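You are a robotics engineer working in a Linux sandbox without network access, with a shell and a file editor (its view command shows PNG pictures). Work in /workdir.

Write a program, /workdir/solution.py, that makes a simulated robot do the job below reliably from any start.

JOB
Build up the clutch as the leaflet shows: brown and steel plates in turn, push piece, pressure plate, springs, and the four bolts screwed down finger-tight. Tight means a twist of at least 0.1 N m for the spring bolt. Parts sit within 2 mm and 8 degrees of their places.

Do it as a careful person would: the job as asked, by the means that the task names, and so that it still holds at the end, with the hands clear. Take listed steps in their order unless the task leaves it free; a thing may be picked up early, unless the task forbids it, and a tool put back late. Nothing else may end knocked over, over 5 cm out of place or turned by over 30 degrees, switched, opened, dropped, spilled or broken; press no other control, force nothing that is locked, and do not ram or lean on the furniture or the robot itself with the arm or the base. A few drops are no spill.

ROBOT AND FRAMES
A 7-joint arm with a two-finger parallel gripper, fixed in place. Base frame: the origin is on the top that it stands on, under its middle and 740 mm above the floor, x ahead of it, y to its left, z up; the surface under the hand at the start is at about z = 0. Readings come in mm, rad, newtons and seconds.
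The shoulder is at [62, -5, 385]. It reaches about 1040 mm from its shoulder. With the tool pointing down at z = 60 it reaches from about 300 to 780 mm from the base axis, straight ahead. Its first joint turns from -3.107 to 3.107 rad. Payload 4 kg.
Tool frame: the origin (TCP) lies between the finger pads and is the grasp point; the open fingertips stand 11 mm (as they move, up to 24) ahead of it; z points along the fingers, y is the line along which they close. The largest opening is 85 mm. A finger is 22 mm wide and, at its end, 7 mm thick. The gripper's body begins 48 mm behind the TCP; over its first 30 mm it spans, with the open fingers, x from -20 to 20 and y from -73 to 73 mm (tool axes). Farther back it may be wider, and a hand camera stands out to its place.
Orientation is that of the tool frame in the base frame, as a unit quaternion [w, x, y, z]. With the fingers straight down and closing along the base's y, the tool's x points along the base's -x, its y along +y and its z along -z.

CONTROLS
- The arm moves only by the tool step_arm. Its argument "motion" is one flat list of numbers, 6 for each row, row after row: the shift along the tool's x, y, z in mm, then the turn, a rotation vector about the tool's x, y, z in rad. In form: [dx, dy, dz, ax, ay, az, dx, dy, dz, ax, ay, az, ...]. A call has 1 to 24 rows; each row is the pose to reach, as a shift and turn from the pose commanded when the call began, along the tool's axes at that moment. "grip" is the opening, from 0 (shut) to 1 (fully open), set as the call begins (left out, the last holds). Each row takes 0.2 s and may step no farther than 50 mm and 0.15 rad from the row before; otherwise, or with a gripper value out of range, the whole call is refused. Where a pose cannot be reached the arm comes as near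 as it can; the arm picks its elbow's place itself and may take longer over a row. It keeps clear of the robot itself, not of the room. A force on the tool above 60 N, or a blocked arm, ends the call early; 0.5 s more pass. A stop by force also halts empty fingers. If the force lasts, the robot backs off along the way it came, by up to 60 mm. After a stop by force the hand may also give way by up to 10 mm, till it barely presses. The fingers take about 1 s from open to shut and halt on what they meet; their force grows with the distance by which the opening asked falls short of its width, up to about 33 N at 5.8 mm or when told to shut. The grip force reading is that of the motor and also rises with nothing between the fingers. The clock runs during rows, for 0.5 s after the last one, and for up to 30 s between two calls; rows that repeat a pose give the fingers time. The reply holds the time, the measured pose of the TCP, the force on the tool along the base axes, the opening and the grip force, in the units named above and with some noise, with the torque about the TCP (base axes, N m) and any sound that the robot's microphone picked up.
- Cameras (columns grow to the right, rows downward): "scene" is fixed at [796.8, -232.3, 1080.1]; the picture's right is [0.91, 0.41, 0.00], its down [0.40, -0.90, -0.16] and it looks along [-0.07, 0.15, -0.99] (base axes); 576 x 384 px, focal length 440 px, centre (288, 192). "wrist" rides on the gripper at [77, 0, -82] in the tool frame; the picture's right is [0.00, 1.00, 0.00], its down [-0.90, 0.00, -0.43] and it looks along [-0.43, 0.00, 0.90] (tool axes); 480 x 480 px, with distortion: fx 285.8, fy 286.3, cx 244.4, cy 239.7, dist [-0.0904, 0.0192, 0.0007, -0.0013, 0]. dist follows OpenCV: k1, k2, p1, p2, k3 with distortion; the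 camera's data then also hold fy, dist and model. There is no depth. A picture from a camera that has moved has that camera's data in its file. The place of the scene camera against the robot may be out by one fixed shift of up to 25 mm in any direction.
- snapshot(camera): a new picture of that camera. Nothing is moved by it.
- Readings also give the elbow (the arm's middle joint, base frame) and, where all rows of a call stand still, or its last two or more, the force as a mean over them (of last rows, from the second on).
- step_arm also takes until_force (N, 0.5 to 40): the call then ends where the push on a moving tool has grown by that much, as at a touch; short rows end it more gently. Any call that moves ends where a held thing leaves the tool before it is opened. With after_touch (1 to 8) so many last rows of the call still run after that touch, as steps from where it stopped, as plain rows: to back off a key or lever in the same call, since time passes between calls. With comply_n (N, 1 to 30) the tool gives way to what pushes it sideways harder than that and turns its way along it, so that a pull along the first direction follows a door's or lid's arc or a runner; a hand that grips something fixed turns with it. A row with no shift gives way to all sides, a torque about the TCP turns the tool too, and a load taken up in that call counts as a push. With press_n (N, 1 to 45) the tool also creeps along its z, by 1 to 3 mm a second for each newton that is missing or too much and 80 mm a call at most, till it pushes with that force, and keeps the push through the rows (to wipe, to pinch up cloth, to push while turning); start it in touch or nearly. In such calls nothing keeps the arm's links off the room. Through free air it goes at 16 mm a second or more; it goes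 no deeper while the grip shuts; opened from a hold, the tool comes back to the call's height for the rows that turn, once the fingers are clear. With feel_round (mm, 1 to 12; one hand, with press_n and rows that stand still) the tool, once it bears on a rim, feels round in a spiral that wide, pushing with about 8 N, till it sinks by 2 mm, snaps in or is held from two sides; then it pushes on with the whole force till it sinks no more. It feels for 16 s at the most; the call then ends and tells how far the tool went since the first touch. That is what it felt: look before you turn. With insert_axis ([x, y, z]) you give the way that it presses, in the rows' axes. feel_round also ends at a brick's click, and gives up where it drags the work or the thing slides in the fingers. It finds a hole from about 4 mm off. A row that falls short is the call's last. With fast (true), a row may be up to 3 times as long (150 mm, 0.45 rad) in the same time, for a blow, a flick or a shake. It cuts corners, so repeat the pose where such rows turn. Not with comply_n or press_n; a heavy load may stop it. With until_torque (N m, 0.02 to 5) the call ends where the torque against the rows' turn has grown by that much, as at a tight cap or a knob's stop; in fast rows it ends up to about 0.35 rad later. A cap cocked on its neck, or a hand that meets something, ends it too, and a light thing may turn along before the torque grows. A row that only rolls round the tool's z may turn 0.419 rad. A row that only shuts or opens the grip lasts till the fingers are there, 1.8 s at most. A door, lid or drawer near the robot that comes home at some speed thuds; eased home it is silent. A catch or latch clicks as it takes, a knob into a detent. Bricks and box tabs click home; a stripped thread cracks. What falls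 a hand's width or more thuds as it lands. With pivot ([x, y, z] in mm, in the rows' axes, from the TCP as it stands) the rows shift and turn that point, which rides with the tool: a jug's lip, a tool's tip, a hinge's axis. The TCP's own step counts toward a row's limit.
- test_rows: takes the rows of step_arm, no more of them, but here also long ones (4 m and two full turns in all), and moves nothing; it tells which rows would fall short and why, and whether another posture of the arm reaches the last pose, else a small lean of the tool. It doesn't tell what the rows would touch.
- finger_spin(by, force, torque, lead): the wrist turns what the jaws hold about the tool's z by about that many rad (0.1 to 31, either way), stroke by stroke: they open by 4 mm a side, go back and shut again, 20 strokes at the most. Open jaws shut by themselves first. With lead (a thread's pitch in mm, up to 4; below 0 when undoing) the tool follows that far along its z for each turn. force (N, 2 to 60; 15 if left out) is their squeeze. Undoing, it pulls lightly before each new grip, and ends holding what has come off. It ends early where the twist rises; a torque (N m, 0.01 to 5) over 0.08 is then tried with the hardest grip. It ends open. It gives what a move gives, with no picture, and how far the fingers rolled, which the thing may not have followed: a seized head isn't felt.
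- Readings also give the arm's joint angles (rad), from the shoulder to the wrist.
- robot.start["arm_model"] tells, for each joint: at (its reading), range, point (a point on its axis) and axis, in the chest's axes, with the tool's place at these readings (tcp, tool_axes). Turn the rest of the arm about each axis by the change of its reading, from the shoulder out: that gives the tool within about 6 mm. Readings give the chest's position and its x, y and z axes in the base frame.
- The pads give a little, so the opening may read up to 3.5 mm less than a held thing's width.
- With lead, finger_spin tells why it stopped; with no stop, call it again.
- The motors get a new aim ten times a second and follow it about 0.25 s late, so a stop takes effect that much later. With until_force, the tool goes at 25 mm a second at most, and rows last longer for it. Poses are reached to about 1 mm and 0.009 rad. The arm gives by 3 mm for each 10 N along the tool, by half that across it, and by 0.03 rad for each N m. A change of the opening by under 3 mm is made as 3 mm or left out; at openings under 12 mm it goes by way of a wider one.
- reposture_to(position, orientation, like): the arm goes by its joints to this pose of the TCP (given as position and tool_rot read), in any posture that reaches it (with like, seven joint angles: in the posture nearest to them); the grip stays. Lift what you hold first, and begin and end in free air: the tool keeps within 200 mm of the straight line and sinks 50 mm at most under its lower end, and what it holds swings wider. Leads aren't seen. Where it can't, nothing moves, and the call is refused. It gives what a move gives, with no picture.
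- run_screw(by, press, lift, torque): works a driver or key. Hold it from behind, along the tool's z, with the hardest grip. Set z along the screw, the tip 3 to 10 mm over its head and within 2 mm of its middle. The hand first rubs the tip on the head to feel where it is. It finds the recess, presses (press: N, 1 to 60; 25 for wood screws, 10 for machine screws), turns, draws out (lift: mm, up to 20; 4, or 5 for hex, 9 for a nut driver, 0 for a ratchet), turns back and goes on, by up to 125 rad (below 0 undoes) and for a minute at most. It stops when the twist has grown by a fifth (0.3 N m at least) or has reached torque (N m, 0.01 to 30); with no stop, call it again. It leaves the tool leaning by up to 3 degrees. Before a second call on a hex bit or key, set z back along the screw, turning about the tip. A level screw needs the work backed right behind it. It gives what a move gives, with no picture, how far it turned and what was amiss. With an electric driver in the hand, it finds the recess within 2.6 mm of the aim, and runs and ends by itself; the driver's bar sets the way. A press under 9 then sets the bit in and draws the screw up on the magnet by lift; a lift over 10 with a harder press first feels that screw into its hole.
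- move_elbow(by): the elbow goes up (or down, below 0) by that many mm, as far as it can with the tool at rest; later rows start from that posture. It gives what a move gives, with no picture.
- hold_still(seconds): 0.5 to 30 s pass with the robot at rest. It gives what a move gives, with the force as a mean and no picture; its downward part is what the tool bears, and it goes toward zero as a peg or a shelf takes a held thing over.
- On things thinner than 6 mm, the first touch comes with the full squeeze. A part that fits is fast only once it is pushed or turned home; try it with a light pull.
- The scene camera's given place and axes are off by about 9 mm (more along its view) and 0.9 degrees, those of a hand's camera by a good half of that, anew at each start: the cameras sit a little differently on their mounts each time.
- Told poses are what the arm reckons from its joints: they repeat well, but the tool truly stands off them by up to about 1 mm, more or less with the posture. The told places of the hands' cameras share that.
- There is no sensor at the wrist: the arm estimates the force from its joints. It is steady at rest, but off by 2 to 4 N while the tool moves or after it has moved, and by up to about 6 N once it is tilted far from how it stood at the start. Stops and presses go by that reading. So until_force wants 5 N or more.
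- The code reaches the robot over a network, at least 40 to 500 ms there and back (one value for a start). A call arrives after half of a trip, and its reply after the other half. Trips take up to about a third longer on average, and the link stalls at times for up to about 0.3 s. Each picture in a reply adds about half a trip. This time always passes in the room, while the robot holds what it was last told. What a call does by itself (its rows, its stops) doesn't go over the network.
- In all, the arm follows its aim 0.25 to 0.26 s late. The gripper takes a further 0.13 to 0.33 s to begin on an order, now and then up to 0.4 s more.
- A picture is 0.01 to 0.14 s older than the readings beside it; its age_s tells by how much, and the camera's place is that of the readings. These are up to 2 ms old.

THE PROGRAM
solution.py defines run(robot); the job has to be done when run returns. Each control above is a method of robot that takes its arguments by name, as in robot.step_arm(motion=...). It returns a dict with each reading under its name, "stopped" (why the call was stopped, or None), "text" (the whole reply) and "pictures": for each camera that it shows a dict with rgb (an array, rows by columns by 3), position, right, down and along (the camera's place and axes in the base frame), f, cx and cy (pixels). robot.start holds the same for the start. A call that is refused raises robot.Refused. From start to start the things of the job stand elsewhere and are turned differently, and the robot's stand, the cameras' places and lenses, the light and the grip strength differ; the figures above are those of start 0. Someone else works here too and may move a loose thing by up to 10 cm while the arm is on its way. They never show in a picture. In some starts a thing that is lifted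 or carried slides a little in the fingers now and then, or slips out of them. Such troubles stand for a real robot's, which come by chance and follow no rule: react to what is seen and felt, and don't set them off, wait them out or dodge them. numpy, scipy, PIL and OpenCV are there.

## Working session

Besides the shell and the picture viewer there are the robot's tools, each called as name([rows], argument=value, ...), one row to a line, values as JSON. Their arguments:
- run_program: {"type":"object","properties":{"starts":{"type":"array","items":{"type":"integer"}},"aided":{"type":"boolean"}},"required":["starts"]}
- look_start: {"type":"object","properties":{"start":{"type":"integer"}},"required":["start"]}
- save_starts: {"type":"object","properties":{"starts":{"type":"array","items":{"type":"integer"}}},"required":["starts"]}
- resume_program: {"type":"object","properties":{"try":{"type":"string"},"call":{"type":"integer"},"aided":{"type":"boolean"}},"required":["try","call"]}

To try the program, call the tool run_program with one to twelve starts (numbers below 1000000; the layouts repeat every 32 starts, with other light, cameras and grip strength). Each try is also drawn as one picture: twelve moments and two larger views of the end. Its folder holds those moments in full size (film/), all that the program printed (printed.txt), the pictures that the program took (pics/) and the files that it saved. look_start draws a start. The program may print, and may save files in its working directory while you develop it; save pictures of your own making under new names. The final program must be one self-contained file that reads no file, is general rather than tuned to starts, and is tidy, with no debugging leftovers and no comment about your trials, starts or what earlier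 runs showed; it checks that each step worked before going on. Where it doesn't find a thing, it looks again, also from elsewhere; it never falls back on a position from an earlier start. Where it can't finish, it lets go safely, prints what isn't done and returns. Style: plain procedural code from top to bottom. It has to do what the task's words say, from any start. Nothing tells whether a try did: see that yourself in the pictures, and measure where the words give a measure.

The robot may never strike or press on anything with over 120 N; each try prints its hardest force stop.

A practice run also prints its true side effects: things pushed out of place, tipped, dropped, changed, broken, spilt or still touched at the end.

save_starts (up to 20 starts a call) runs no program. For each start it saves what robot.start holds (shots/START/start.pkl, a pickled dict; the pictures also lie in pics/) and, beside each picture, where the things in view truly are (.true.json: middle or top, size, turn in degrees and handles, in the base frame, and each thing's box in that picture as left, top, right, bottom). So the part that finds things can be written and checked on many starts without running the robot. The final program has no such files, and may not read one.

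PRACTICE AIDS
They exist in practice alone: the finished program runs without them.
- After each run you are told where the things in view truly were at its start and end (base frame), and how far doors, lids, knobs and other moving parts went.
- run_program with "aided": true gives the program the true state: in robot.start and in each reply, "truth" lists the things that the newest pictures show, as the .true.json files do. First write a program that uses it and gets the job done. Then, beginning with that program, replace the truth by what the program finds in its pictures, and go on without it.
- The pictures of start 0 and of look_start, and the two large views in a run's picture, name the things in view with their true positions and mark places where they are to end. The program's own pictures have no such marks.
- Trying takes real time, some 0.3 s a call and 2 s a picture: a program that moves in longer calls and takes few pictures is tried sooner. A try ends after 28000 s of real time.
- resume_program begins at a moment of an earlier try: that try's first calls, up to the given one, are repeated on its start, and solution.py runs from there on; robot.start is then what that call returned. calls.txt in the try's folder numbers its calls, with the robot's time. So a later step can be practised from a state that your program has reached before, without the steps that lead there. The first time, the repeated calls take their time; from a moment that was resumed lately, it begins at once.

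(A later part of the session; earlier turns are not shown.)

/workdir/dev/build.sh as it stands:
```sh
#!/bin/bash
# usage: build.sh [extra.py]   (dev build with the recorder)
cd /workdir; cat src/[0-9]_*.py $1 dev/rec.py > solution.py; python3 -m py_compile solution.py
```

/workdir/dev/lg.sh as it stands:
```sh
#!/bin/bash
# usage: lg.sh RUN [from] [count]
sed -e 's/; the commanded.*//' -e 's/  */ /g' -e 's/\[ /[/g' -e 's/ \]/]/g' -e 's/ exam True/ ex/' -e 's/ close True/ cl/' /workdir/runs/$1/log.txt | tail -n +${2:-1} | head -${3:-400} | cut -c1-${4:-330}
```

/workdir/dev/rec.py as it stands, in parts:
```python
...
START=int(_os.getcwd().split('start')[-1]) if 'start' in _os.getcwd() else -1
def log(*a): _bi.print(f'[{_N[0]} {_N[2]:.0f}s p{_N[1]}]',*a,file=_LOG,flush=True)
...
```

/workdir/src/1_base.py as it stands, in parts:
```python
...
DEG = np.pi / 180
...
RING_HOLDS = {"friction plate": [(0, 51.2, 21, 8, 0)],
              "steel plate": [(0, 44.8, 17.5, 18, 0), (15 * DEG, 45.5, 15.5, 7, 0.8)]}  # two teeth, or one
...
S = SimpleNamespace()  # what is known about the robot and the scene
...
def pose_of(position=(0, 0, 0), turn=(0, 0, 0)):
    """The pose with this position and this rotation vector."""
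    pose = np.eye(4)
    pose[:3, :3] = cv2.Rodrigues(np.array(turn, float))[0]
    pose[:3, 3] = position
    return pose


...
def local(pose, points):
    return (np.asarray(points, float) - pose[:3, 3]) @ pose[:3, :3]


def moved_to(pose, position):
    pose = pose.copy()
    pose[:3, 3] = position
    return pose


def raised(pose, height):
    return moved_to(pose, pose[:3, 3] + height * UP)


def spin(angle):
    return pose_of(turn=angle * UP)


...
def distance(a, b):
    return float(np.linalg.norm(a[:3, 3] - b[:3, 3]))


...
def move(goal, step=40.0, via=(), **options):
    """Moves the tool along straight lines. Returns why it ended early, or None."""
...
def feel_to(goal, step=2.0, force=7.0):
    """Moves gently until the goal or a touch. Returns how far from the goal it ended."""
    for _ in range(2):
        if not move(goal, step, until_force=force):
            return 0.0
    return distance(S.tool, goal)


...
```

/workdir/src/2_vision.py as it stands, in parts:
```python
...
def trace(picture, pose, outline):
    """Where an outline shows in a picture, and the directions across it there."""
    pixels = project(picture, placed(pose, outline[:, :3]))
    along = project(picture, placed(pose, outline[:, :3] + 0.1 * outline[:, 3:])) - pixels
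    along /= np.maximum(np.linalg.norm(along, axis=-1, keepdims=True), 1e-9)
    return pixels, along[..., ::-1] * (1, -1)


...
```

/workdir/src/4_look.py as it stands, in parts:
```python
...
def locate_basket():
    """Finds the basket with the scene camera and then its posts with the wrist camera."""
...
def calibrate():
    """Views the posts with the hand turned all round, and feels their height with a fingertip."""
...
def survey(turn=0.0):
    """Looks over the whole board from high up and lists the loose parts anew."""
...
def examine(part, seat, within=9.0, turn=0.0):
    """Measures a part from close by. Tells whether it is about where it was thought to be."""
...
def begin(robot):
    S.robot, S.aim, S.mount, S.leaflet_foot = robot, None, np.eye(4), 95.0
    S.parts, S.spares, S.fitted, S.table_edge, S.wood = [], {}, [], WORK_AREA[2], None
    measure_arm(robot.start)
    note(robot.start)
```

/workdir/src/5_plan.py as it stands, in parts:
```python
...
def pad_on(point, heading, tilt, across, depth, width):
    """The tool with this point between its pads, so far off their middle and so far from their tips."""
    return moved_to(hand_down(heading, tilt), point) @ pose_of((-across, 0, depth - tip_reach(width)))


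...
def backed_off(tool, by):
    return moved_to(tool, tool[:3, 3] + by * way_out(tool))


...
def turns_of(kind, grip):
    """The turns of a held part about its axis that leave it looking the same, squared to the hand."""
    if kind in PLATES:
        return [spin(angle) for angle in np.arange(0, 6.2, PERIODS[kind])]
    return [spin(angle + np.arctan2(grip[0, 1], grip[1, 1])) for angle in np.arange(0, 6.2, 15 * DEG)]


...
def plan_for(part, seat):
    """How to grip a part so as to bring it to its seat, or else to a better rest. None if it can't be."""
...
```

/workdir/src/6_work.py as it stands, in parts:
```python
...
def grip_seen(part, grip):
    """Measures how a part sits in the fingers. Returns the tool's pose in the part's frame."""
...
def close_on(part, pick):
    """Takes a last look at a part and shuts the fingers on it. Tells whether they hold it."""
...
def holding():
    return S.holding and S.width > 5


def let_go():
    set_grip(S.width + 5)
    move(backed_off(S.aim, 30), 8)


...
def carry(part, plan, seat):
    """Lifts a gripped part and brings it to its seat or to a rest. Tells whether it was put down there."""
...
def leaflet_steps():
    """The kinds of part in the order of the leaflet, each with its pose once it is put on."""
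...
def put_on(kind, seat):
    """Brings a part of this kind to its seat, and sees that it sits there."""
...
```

View /workdir/v/a.png

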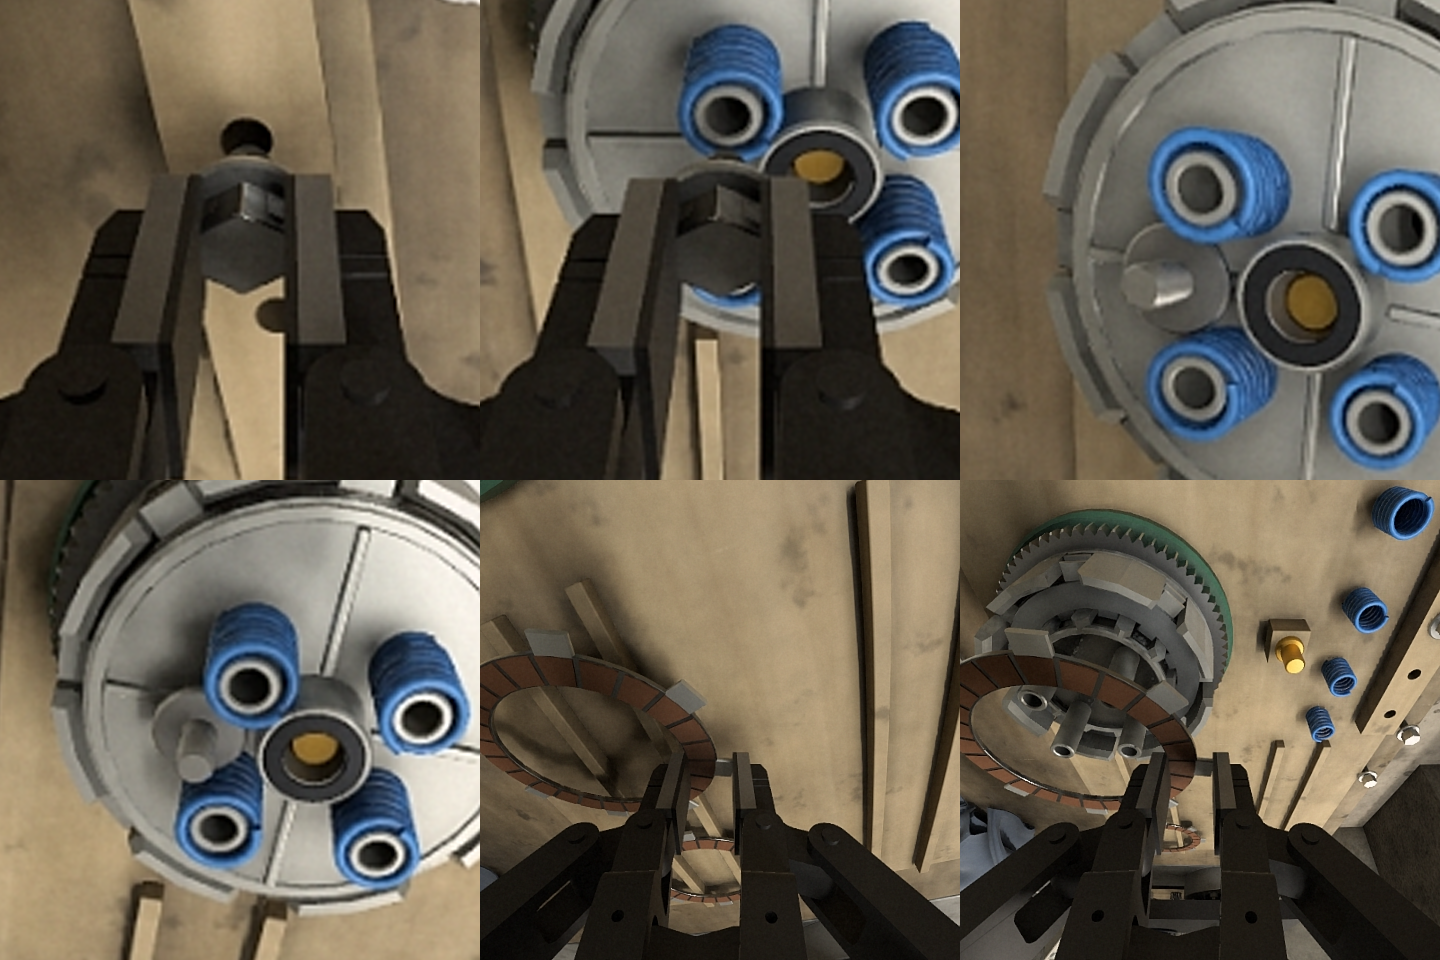

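```bash
cd /workdir; dev/lg.sh 018_start1 | grep -e "held" -e "cl .*spring" -e short -e DONE | sed -e 's/ \[[-0-9. ]*\] L/ L/' | cut -c1-130 | head -84
```

```text
[26 57s p11] short 11.5
[61 117s p24] held fricti L0 y0 q0.83 |err [0.2 1.6 0.3] L0 y0 moved [0.5 -0.9 -0.3] [0. 0.2 0.1]
[63 121s p25] held fricti L1 y0 q0.72 |err [0.9 1.4 0.5] L1 y0 moved [0.3 -0.2 0.1] [-0.2 -0.1 -0.]
[75 140s p27] DONE 1 friction plate
[93 162s p31] held steel L0 y8 q0.70 |err [-1.8 0.4 -0.9] L0 y1 moved [-0.1 0.4 0.] [0. 0.1 -0.1]
[95 165s p32] held steel L0 y-0 q0.73 |err [-0.8 0.3 -1.5] L0 y-0 moved [-0.7 0.3 -0.1] [-0.1 -0.1 -0.3]
[96 165s p33] held steel L0 y-0 q0.74 |err [-0.6 0.2 -1.4] L0 y-0 moved [0.1 0.2 -0.1] [-0. -0. 0.1]
[98 169s p34] held steel L3 y8 q0.73 |err [-1.1 0.8 -1.1] L3 y0 moved [0.8 -0.1 3.3] [3.2 -0.2 -0.4]
[100 173s p35] held steel L0 y0 q0.80 |err [-0.2 -0.6 -1.1] L1 y1 moved [0.1 -0.5 -0.2] [0.1 0.4 0.2]
[124 204s p39] held steel L0 y-1 q0.72 |err [-0.6 0.3 -0.7] L0 y-1 moved [-0.2 0.1 0.1] [0.1 -0. -0.9]
[126 208s p40] held steel L0 y0 q0.60 |err [0.2 0.6 -0.8] L0 y-1 moved [-0.3 0.1 0.1] [-0.3 -0. -0.1]
[140 228s p42] DONE 2 steel plate
[154 247s p46] held fricti L1 y14 q0.73 |err [-0.4 0.8 0.4] L0 y-0 moved [-0.1 0.2 0.1] [0.5 0.6 0.]
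[156 252s p47] held fricti L1 y-0 q0.72 |err [1.1 0.3 -0.5] L1 y-0 moved [0.4 -0. -0.] [-0.9 0.1 -0.3]
[170 272s p49] DONE 3 friction plate
[185 291s p53] held steel L0 y-10 q0.74 |err [-0.3 -1. -1.2] L0 y-1 moved [-0.1 -0.5 0.] [-0.2 -0.1 -0.3]
[186 293s p53] STOP step_arm move<carry<g<put_on stopped in row 7: the held thing left the tool
[222 355s p65] held steel L0 y-11 q0.68 |err [-0.6 1.2 -1.4] L0 y1 moved [-0.6 -0.2 -0.1] [-0.1 0.3 -0.5]
[224 359s p66] held steel L0 y0 q0.54 |err [0.2 0.9 -1.5] L0 y1 moved [0.2 -0.1 0.1] [0.2 -0. 0.3]
[238 379s p68] DONE 4 steel plate
[254 399s p72] held fricti L6 y-18 q0.36 |err [-3.5 8.7 1.8] L13 y6 moved [-1.4 -0.3 1.9] [0. 6.4 -0.5]
[255 402s p72] STOP step_arm move<carry<g<put_on stopped in row 12: the held thing left the tool
[293 464s p85] held fricti L37 y-11 q0.46 |err [2.9 0.4 5.6] L23 y-1 moved [-4. 0. 7.4] [0.6 22.6 -0.1]
[294 466s p85] STOP step_arm move<carry<g<put_on stopped in row 3: the held thing left the tool
[330 527s p97] held fricti L10 y-3 q0.70 |err [-0.3 1.4 -0.6] L10 y0 moved [-0.7 -0.3 -0.] [0.9 -0.2 -0.1]
[332 530s p98] held fricti L1 y-0 q0.74 |err [0.4 2.1 -0.5] L1 y-0 moved [-0.4 -1.2 0.7] [-0.5 -0.5 -0.1]
[346 550s p100] DONE 5 friction plate
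[360 568s p104] held steel L0 y5 q0.72 |err [-0.9 -0.1 -0.6] L0 y-1 moved [-0.4 0.1 0.1] [0.3 -0.2 0.2]
[361 568s p105] held steel L0 y6 q0.75 |err [-0.8 -0. -0.7] L0 y-0 moved [0.1 0. 0.] [0.3 -0.2 0.8]
[363 571s p106] held steel L0 y0 q0.75 |err [-1. 0.5 -1.] L0 y0 moved [-0.1 0.1 0.1] [0. -0.1 0.1]
[391 604s p110] held steel L0 y1 q0.76 |err [-1.2 0.4 -0.7] L0 y1 moved [0.2 0.1 0.1] [0.2 -0.2 0.5]
[392 607s p110] STOP step_arm move<carry<g<put_on stopped in row 10: the held thing left the tool
[428 665s p122] held steel L8 y0 q0.74 |err [-0.6 1.1 -0.9] L8 y-1 moved [-0.6 0.1 -0.1] [-0.3 0.3 0.4]
[430 669s p123] held steel L0 y-0 q0.64 |err [-0.1 0.5 -1.4] L0 y-1 moved [0.3 -0.1 -0.1] [-0.1 0.2 0.]
[444 689s p125] DONE 6 steel plate
[461 716s p129] held fricti L1 y-3 q0.77 |err [-1. 0.1 -0.2] L0 y0 moved [1.7 0.9 -0.6] [0.3 0.7 0.5]
[463 721s p130] held fricti L0 y-0 q0.71 |err [0.9 -0.7 0.7] L1 y-0 moved [-0.1 0.3 0.1] [-0.1 0. -0.]
[477 741s p132] DONE 7 friction plate
[500 766s p137] held push p L1 y-0 q0.67 |err [0.2 1.2 -1.5] L1 y0 moved [-0.3 -0.1 0.] [-0.7 0.6 -0.]
[502 769s p138] held push p L0 y-0 q0.62 |err [-0.3 0.6 -1.1] L1 y0 moved [-0.2 -0.1 0.] [-0.1 0.3 -0.]
[516 790s p141] DONE 8 push piece
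[535 811s p145] held pressu L0 y0 q0.72 |err [0.4 0.9 0.5] L0 y0 moved [-0.4 -0.1 0.1] [-0.1 0.1 0.]
[537 815s p146] held pressu L0 y-0 q0.71 |err [-0.3 0.6 -0.4] L0 y-0 moved [-0.5 0.2 -0.1] [-0.1 0.1 -0.1]
[548 829s p148] DONE 9 pressure plate
[568 860s p152] cl w 19.2 spring L0 y-0 q0.91 |err [0.1 1.4 -0.7] L0 y0
[570 862s p153] held spring L2 y-0 q0.88 |err [-0.2 0.6 0.2] L0 y0 moved [-0.2 0.4 0.] [0.2 2.5 0.]
[572 865s p154] held spring L1 y0 q0.96 |err [0.6 0.4 0.3] L2 y-0 moved [0. -0.2 -0.] [-0.5 0.3 -0.1]
[587 885s p157] DONE 10 spring
[603 910s p161] cl w 19.6 spring L0 y0 q0.70 |err [0.1 1. -0.4] L0 y-0
[605 911s p162] held spring L2 y0 q0.61 |err [-0.3 0.7 -0.2] L0 y-0 moved [-0.2 0.3 -0.] [-0.5 -1.6 0.]
[607 914s p163] held spring L9 y0 q0.69 |err [-3.1 0.2 -4.9] L2 y-0 moved [-3.2 0. 5.] [-1.8 -8.5 0.7]
[609 916s p164] held spring L0 y-0 q0.71 |err [-3.7 0.8 -4.2] L10 y0 moved [0.2 0.2 0.] [-0.2 -0.1 0.1]
[611 918s p165] held spring L1 y0 q0.64 |err [-3.2 3.1 -4.2] L10 y0 moved [-0.4 -0.1 0.] [-0.4 1.2 0.3]
[614 924s p165] short 6.5
[616 926s p166] held spring L0 y0 q0.68 |err [-3. 3.3 -4.3] L10 y0 moved [0.2 0.3 0.] [-0.3 -0.5 0.1]
[622 935s p166] short 7.0
[623 945s p166] STOP step_arm feel_in<g<carry<g stopped in row 2: it sank and bears again, or is held from two sides
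[633 956s p169] DONE 11 spring
[651 980s p173] cl w 18.1 spring L85 y-0 q0.73 |err [0.2 1.4 -0.4] L90 y-0
[653 981s p174] held spring L74 y0 q0.64 |err [0. 1.6 -2.3] L90 y-0 moved [0.8 -0.4 2.3] [0.3 -11.1 1.6]
[655 985s p175] held spring L1 y0 q0.67 |err [0.5 3.7 1.1] L161 y0 moved [0.6 0.1 0.] [-0. -0.5 -0.1]
[661 992s p175] short 27.3
[663 993s p176] held spring L2 y0 q0.68 |err [-0.3 4. 1.5] L160 y0 moved [0.4 -0. -0.] [-0.1 1.4 -0.5]
[669 1000s p176] short 27.5
[670 1009s p176] STOP step_arm feel_in<g<carry<g stopped in row 2: it sank and bears again, or is held from two sides
[672 1011s p177] held spring L1 y0 q0.65 |err [0.5 4.5 1.3] L162 y-0 moved [0.1 -0. -0.] [0. -0.8 0.2]
[675 1015s p177] short 27.7
[676 1026s p177] STOP step_arm feel_in<g<carry<g stopped in row 2: it sank and bears again, or is held from two sides
[678 1027s p178] held spring L0 y-0 q0.64 |err [-0.2 3.7 1.] L161 y0 moved [0.3 -0.1 0.] [-0. 0.1 -0.1]
[679 1027s p179] held spring L0 y-0 q0.68 |err [-0.3 3.8 2.] L161 y0 moved [0.1 -0. 0.] [-0. -0.3 -0.]
[681 1031s p180] held spring L15 y0 q0.84 |err [-0.6 0.3 1.] L161 y0 moved [-2. -0.3 -2.3] [-0.1 15.4 -0.3]
[683 1035s p181] held spring L85 y0 q0.77 |err [1.2 1.7 -0.5] L92 y-0 moved [-0.3 -0.2 0.] [0.1 -1.3 0.8]
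[739 1117s p199] cl w 19.6 spring L0 y0 q0.73 |err [-0.3 1.5 -0.1] L0 y-0
[741 1119s p200] held spring L10 y-0 q0.68 |err [-0.8 0.7 -0.5] L0 y0 moved [-0.9 0.2 1.1] [1.4 -10.3 -0.6]
[743 1122s p201] held spring L3 y0 q0.65 |err [-0. 0.4 0.] L11 y0 moved [-0. -0. -0.] [-0.3 2.5 0.1]
[745 1126s p202] held spring L5 y-0 q0.85 |err [-2.1 1.8 -4.6] L8 y0 moved [-1.7 0.2 3.9] [-1.9 4.1 0.4]
[751 1133s p202] short 16.8
[753 1134s p203] held spring L1 y0 q0.85 |err [-2. 1.5 -4.3] L4 y0 moved [0.2 0.2 0.] [-0.2 0.9 0.]
[757 1140s p203] short 17.9
[758 1147s p203] STOP step_arm feel_in<g<carry<g stopped in row 2: it sank and bears again, or is held from two sides
[768 1158s p206] DONE 12 spring
[786 1190s p210] cl w 18.1 spring L89 y-0 q0.43 |err [0.6 1.2 -0.8] L90 y-0
[788 1191s p211] held spring L79 y0 q0.65 |err [0.7 1.7 -9.2] L90 y0 moved [-3. -0. 7.1] [-0.1 9.7 0.6]
[790 1195s p212] held spring L97 y0 q0.69 |err [0.1 -0.2 -16.1] L101 y-0 moved [-6.8 0. 4.2] [-0.5 -7. 1.8]
```

```bash
cd /workdir; cat > dev/x_grips.py <<'E'
def run(robot):
    begin(robot); locate_basket(); calibrate(); survey()
    steps=leaflet_steps(); home=S.board@pose_of((-180,-148,23.5))
    if START==3:
        kind='friction plate'; part=min(S.parts,key=lambda p:distance(p.pose,home)); examine(part,steps[0][1])
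        tests=[(0,t,b) for t,b in ((0,.8),(0,.2),(0,-.3),(10,3.7),(10,5),(10,6.5),(20,3.7),(20,5),(20,8),(20,10),(30,3.7),(30,5),(30,8),(42,5),(42,8),(10,2))]
    else:
        put_on(*steps[0]); kind='steel plate'; home=raised(home,-.5)
        part=min(S.parts,key=lambda p:distance(p.pose,S.board@pose_of((180,-148,23)))); examine(part,steps[1][1]); plan=plan_for(part,steps[1][1])
        plan.goals=[(home,0,0.)]; plan.direct=False; close_on(part,plan); carry(part,plan,steps[1][1]); examine(part,steps[1][1])
        tests=[(0,0,.3),(0,0,-.2),(0,10,3.7),(0,10,5),(0,10,6.5),(0,20,8),(0,20,10),(0,30,10),(1,0,.3),(1,0,6.5),(1,10,3.7),(1,20,3.7),(1,20,5),(1,30,5),(1,30,3.7),(1,42,3.7)]
    for mode,t,below in tests:
        angle,radius,width=RING_HOLDS[kind][mode][:3]; tilt=max(t,.01)*DEG
        across=min(0,below/(2*np.sin(tilt))-11) if t else 0
        depth=(below-(across+11)*np.sin(tilt))/np.cos(tilt)
        gs=[turn@spin(angle)@pad_on((radius,0,0),side*np.pi/2,tilt,across,depth,width) for side in (1,-1) for turn in turns_of(kind,None)]
        g=max(gs,key=lambda g:local(part.pose*1,part.pose[:3,3])[0]+(part.pose@g)[1,3]-abs((part.pose@g)[0,1])*200+50*(part.pose@g)[0,2]-(part.pose@g)[0,0]*30)
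        log('TEST',mode,t,below)
        if not close_on(part,SimpleNamespace(grip=g,width=width,opening=width+6)):
            examine(part,steps[0][1],25); continue
        grip=np.linalg.inv(part.pose)@S.tool; move(backed_off(S.aim,22),6); a=S.aim
        move(a,30,via=[raised(a,40),moved_to(spin(.6)@a,a[:3,3]+(0,100,40)),raised(a,40)])
        if not holding():
            examine(part,steps[0][1],45); continue
        grip=grip_seen(part,grip)
        nxt=tests[(tests.index((mode,t,below))+1)%len(tests)][0]
        best=max([home@spin(15*DEG*nxt)@turn for turn in turns_of(kind,None)],key=lambda h:np.trace((h@grip)[:3,:3].T@S.tool[:3,:3]))
        move(raised(best@grip,10)); feel_to(raised(best@grip,.6)); let_go(); part.pose=best
E
dev/build.sh dev/x_grips.py
```

```text
(no output)
```

run_program(starts=[3,4], aided=true)

```text
start 3: the program ran to its end; ended at 574 s after 333 calls; force stops 0; side effects: none; picture: runs/019_start3/film.png
truly, at the start (base frame, mm): friction plate middle [470.0, -38.0, 24.0], turned 0.0 degrees; steel clutch plate middle [830.0, -38.0, 23.0], turned 7.0 degrees; friction plate middle [320.0, -38.0, 24.0], turned 14.0 degrees; steel clutch plate middle [980.0, -38.0, 23.0], turned 21.0 degrees; friction plate middle [470.0, 118.0, 24.0], turned 28.0 degrees; steel clutch plate middle [980.0, 118.0, 23.0], turned 35.0 degrees; friction plate middle [320.0, 118.0, 24.0], turned 42.0 degrees; brass push piece middle [650.0, 0.0, 31.0], turned 0.0 degrees; pressure plate middle [830.0, 118.0, 34.0], turned 0.0 degrees; clutch spring middle [575.0, -42.0, 25.0], turned 0.0 degrees; clutch spring middle [625.0, -42.0, 25.0], turned 50.0 degrees; clutch spring middle [675.0, -42.0, 25.0], turned 100.0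 degrees; clutch spring middle [725.0, -42.0, 25.0], turned 150.0 degrees; spring bolt middle [696.0, -138.0, 13.0], turned 61.0 degrees; spring bolt middle [478.0, -127.0, 13.0], turned -120.0 degrees; spring bolt middle [670.0, -95.0, 27.0], turned 0.0 degrees
truly, at the end (base frame, mm): friction plate middle [471.0, -38.0, 24.0], turned 0.0 degrees; steel clutch plate middle [830.0, -38.0, 23.0], turned 7.0 degrees; friction plate middle [320.0, -38.0, 24.0], turned 14.0 degrees; steel clutch plate middle [980.0, -38.0, 23.0], turned 21.0 degrees; friction plate middle [470.0, 118.0, 24.0], turned 28.0 degrees; steel clutch plate middle [980.0, 118.0, 23.0], turned 35.0 degrees; friction plate middle [320.0, 118.0, 24.0], turned 42.0 degrees; brass push piece middle [650.0, 0.0, 31.0], turned 0.0 degrees; pressure plate middle [830.0, 118.0, 34.0], turned 0.0 degrees; clutch spring middle [575.0, -42.0, 25.0], turned 0.0 degrees; clutch spring middle [625.0, -42.0, 25.0], turned 50.0 degrees; clutch spring middle [675.0, -42.0, 25.0], turned 100.0 degrees; clutch spring middle [725.0, -42.0, 25.0], turned 150.0 degrees; spring bolt middle [696.0, -138.0, 13.0], turned 61.0 degrees; spring bolt middle [478.0, -127.0, 13.0], turned -120.0 degrees; spring bolt middle [670.0, -95.0, 27.0], turned 0.0 degrees

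start 4: the program ran to its end; ended at 623 s after 394 calls; force stops 0; side effects: none; picture: runs/019_start4/film.png
truly, at the start (base frame, mm): friction plate middle [470.0, -38.0, 24.0], turned 0.0 degrees; steel clutch plate middle [830.0, -38.0, 23.0], turned 7.0 degrees; friction plate middle [320.0, -38.0, 24.0], turned 14.0 degrees; steel clutch plate middle [980.0, -38.0, 23.0], turned 21.0 degrees; friction plate middle [470.0, 118.0, 24.0], turned 28.0 degrees; steel clutch plate middle [980.0, 118.0, 23.0], turned 35.0 degrees; friction plate middle [320.0, 118.0, 24.0], turned 42.0 degrees; brass push piece middle [609.0, 6.0, 30.0], turned 42.0 degrees; pressure plate middle [830.0, 118.0, 34.0], turned 0.0 degrees; clutch spring middle [575.0, -42.0, 25.0], turned 0.0 degrees; clutch spring middle [625.0, -60.0, 25.0], turned -86.0 degrees; clutch spring middle [665.0, -57.0, 25.0], turned -135.0 degrees; clutch spring middle [740.0, -26.0, 25.0], turned -131.0 degrees; spring bolt middle [625.0, -132.0, 13.0], turned -103.0 degrees; spring bolt middle [630.0, -95.0, 27.0], turned 0.0 degrees; spring bolt middle [753.0, -134.0, 13.0], turned 152.0 degrees
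truly, at the end (base frame, mm): friction plate middle [651.0, 110.0, 48.0], turned 0.0 degrees; steel clutch plate middle [470.0, -38.0, 23.0], turned 14.0 degrees; friction plate middle [320.0, -38.0, 24.0], turned 14.0 degrees; steel clutch plate middle [980.0, -38.0, 23.0], turned 21.0 degrees; friction plate middle [470.0, 118.0, 24.0], turned 28.0 degrees; steel clutch plate middle [980.0, 118.0, 23.0], turned 35.0 degrees; friction plate middle [320.0, 118.0, 24.0], turned 42.0 degrees; brass push piece middle [609.0, 6.0, 30.0], turned 42.0 degrees; pressure plate middle [830.0, 118.0, 34.0], turned 0.0 degrees; clutch spring middle [575.0, -42.0, 25.0], turned 0.0 degrees; clutch spring middle [625.0, -60.0, 25.0], turned -86.0 degrees; clutch spring middle [665.0, -57.0, 25.0], turned -135.0 degrees; clutch spring middle [740.0, -26.0, 25.0], turned -131.0 degrees; spring bolt middle [625.0, -132.0, 13.0], turned -103.0 degrees; spring bolt middle [630.0, -95.0, 27.0], turned 0.0 degrees; spring bolt middle [753.0, -134.0, 13.0], turned 152.0 degrees
```

```bash
cd /workdir; for s in 3 4; do dev/lg.sh 019_start$s 4 | sed -e 's/^\[[^]]*\]//' -e 's/ \[[-0-9. ]*\] L/ L/' -e 's/\(cl w [0-9.]*\).*|err\( \[[^]]*\]\).*/\1\2/' -e 's/fricti//' -e 's/steel//' | tr -d '\n' | sed 's/TEST/\nT/g' | cut -c1-230; echo; done
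```

```text
 ex  L0 y0 q0.82 |err [0.3 -0.4 -0.] L0 y-0 
T 0 0 0.8 STOP step_arm set_grip<close_on<g stopped in row 1: the held thing left the tool close False w 26.9  L0 y0 q0.68 |err [-0.3 -0.1 -0.] L0 y0 ex  L0 y-0 q0.85 |err [0. 0.3 0.1] L0 y-0 
T 0 0 0.2 close False w 26.9  L0 y-0 q0.70 |err [-0.8 0.3 0.1] L0 y-0 ex  L0 y-1 q0.82 |err [-0. 0.1 0.3] L0 y0 
T 0 0 -0.3 close False w 26.9  L0 y-0 q0.65 |err [-0.7 -0.8 0.3] L0 y1 ex  L0 y-0 q0.85 |err [-0.2 -0.6 0.2] L0 y-1 
T 0 10 3.7 cl w 20.7 [-0.7 -0.6 0.2] held  L6 y1 q0.50 |err [-1.1 0.2 0.3] L6 y-7 moved [-7.1 -0. 1.6] [1.5 5.9 0.8] 
T 0 10 5 close False w 26.0  L0 y0 q0.30 |err [-1.1 0.9 -1.] L0 y-7 ex  L0 y7 q0.82 |err [0.7 0.2 0.2] L0 y-0 
T 0 10 6.5 cl w 21.2 [0.3 0.2 0.1] held  L1 y6 q0.69 |err [-0.1 -0.4 0.4] L0 y0 moved [0.7 0.5 0.1] [-0.1 -0.6 -0.8] 
T 0 20 3.7 cl w 20.4 [-0.1 0. -0.9] held  L1 y0 q0.73 |err [-0.3 -0.1 0.] L0 y0 moved [0.4 -0.3 -0.1] [-0.8 0.9 -0.1] 
T 0 20 5 cl w 20.4 [-0.2 -0.4 -0.9] held  L1 y1 q0.81 |err [-0.3 -0.9 -0.3] L0 y-0 moved [-0.4 -0.1 -0.1] [-1.2 1.1 0.4] 
T 0 20 8 cl w 21.2 [-0.1 -1.4 -0.9] held  L1 y0 q0.72 |err [-0.4 -0.7 -0.5] L0 y-0 moved [0.6 0. 0.] [-0.7 0.4 -0.3] 
T 0 20 10 cl w 21.2 [0.1 -0.6 -0.9] held  L0 y0 q0.69 |err [-0.5 -1.1 -0.3] L0 y-0 moved [0.5 -0. -0.] [-0.5 0.3 0.2] 
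T 0 30 3.7 cl w 20.1 [0. -0.5 -0.9] held  L1 y-0 q0.84 |err [-0.3 -0.7 -0.6] L0 y-0 moved [0.6 -0.2 -0.] [-0.9 0.5 -0.3] 
T 0 30 5 cl w 20.4 [0.2 -0.4 -0.9] held  L1 y0 q0.79 |err [-0.4 -0.5 -0.9] L0 y0 moved [0.6 -0. -0.] [-0.7 0.9 -0.2] 
T 0 30 8 cl w 20.7 [0.1 -0.5 -0.9] held  L1 y0 q0.74 |err [-0.6 -0.5 -0.3] L0 y0 moved [0.4 -0.2 -0.] [-0.8 0.1 -0.4] 
T 0 42 5 close False w 25.7  L0 y0 q0.74 |err [-2.1 -0.1 -22.] L0 y-0 ex  L0 y0 q0.85 |err [0.8 -0.3 -0.1] L0 y0 
T 0 42 8 close False w 26.9  L0 y0 q0.85 |err [0.8 -0.3 -0.1] L0 y0 ex  L0 y0 q0.84 |err [0.9 -0.5 0.1] L0 y0 
T 0 10 2 cl w 20.4 [0.4 -0.1 0.1] held  L1 y1 q0.68 |err [-0. -0.8 0.9] L0 y0 moved [-0.2 0.2 0.] [0.5 1. 0.6] cpu 20

 ex  L0 y-0 q0.80 |err [0.8 -1.7 -0.4] L0 y-0 plan direct 0.6+2.8 w21/29 tilt 0->0 to L0 cl w 21.2 [0.6 -1.9 -0.4] held  L1 y1 q0.66 |err [1.3 -1.8 0.5] L0 y1 moved [-0.4 1.3 -0.3] [0.1 -0.5 1.2] held  L0 y1 q0.63 |err [1.5 -2.2 0
T 0 0 0.3 cl w 18.0 [1.1 -2.9 -0.6] held  L1 y2 q0.85 |err [0.8 -2.8 -0.6] L0 y1 moved [-1.3 -0.3 -0.3] [1.2 -1.3 1.5] 
T 0 0 -0.2 close False w 24.1  L0 y-1 q0.79 |err [1.2 -2.3 0.1] L0 y-1 ex  L0 y-1 q0.88 |err [0.7 -1.3 -0.8] L0 y0 
T 0 10 3.7 cl w 18.0 [0.9 -1.7 -0.8] held  L1 y-1 q0.74 |err [1. -2.4 -0.9] L0 y-1 moved [-0.6 -0. -0.1] [-0.8 -0.3 0.3] 
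T 0 10 5 cl w 18.0 [0.4 -1.7 0.1] held  L0 y0 q0.78 |err [1.5 -1.6 0.4] L0 y-1 moved [0.5 0.1 0.1] [0.1 0.3 0.3] 
T 0 10 6.5 cl w 18.0 [0.6 -1.6 0.1] held  L0 y0 q0.76 |err [1.3 -2.1 -0.6] L0 y-1 moved [-0.8 -0. -0.1] [-0.5 -0.3 0.3] 
T 0 20 8 cl w 18.0 [1.4 -1.6 0.1] held  L1 y2 q0.75 |err [1.3 -1.8 -0.1] L0 y-0 moved [-0.6 0.1 0.1] [0.3 0.7 1.] 
T 0 20 10 cl w 18.0 [1.3 -4.6 0.1] held  L0 y1 q0.77 |err [1.2 -1.4 -0.7] L0 y1 moved [-0.9 0.1 -0.] [-0.6 0.1 0.5] 
T 0 30 10 cl w 17.1 [1.1 -4.9 0.1] held  L1 y2 q0.83 |err [0.4 -1.8 -0.9] L0 y-0 moved [-2.2 -0.5 -1.3] [-1. -0.4 1.4] 
T 1 0 0.3 cl w 13.9 [1. -2.2 0.1] held  L0 y-14 q0.81 |err [1. -2.6 -0.6] L0 y1 moved [0.2 0.5 0.1] [0.2 -0.1 0.6] 
T 1 0 6.5 cl w 14.5 [1. -2.4 0.1] held  L1 y-15 q0.79 |err [1.9 -2.7 -0.7] L0 y0 moved [-0.9 0.3 0.1] [0.2 0.6 0.2] 
T 1 10 3.7 cl w 14.5 [0.7 -1.4 0.1] held  L1 y-14 q0.77 |err [0.9 -2.2 -0.8] L0 y1 moved [-0.3 0.4 0.] [0.6 0.6 0.] 
T 1 20 3.7 cl w 14.5 [1.3 -2.5 0.1] held  L1 y-15 q0.62 |err [1. -2. -0.1] L0 y-0 moved [0.3 0.6 0.1] [1.1 0.9 0.] 
T 1 20 5 cl w 14.5 [1.3 -1.8 0.1] held  L1 y-15 q0.79 |err [1.6 -1.4 0.1] L0 y0 moved [-0.4 0.4 0.] [0.9 0.6 0.2] 
T 1 30 5 cl w 14.5 [1.3 -2.6 0.1] held  L2 y15 q0.78 |err [0.8 -1.8 0.5] L0 y-0 moved [0.2 0.6 0.1] [1.7 -0. 0.2] 
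T 1 30 3.7 cl w 14.5 [0.5 -1.5 0.1] held  L1 y-15 q0.82 |err [0.9 -2.1 -0.4] L0 y0 moved [-0.3 0.4 0.] [0.3 0.6 0.3] 
T 1 42 3.7 close False w 19.7  L0 y-15 q0.82 |err [1.9 -1.9 -21.9] L0 y-0 ex  L0 y14 q0.78 |err [-0.9 -1.8 -1.1] L0 y-0 cpu 22
```

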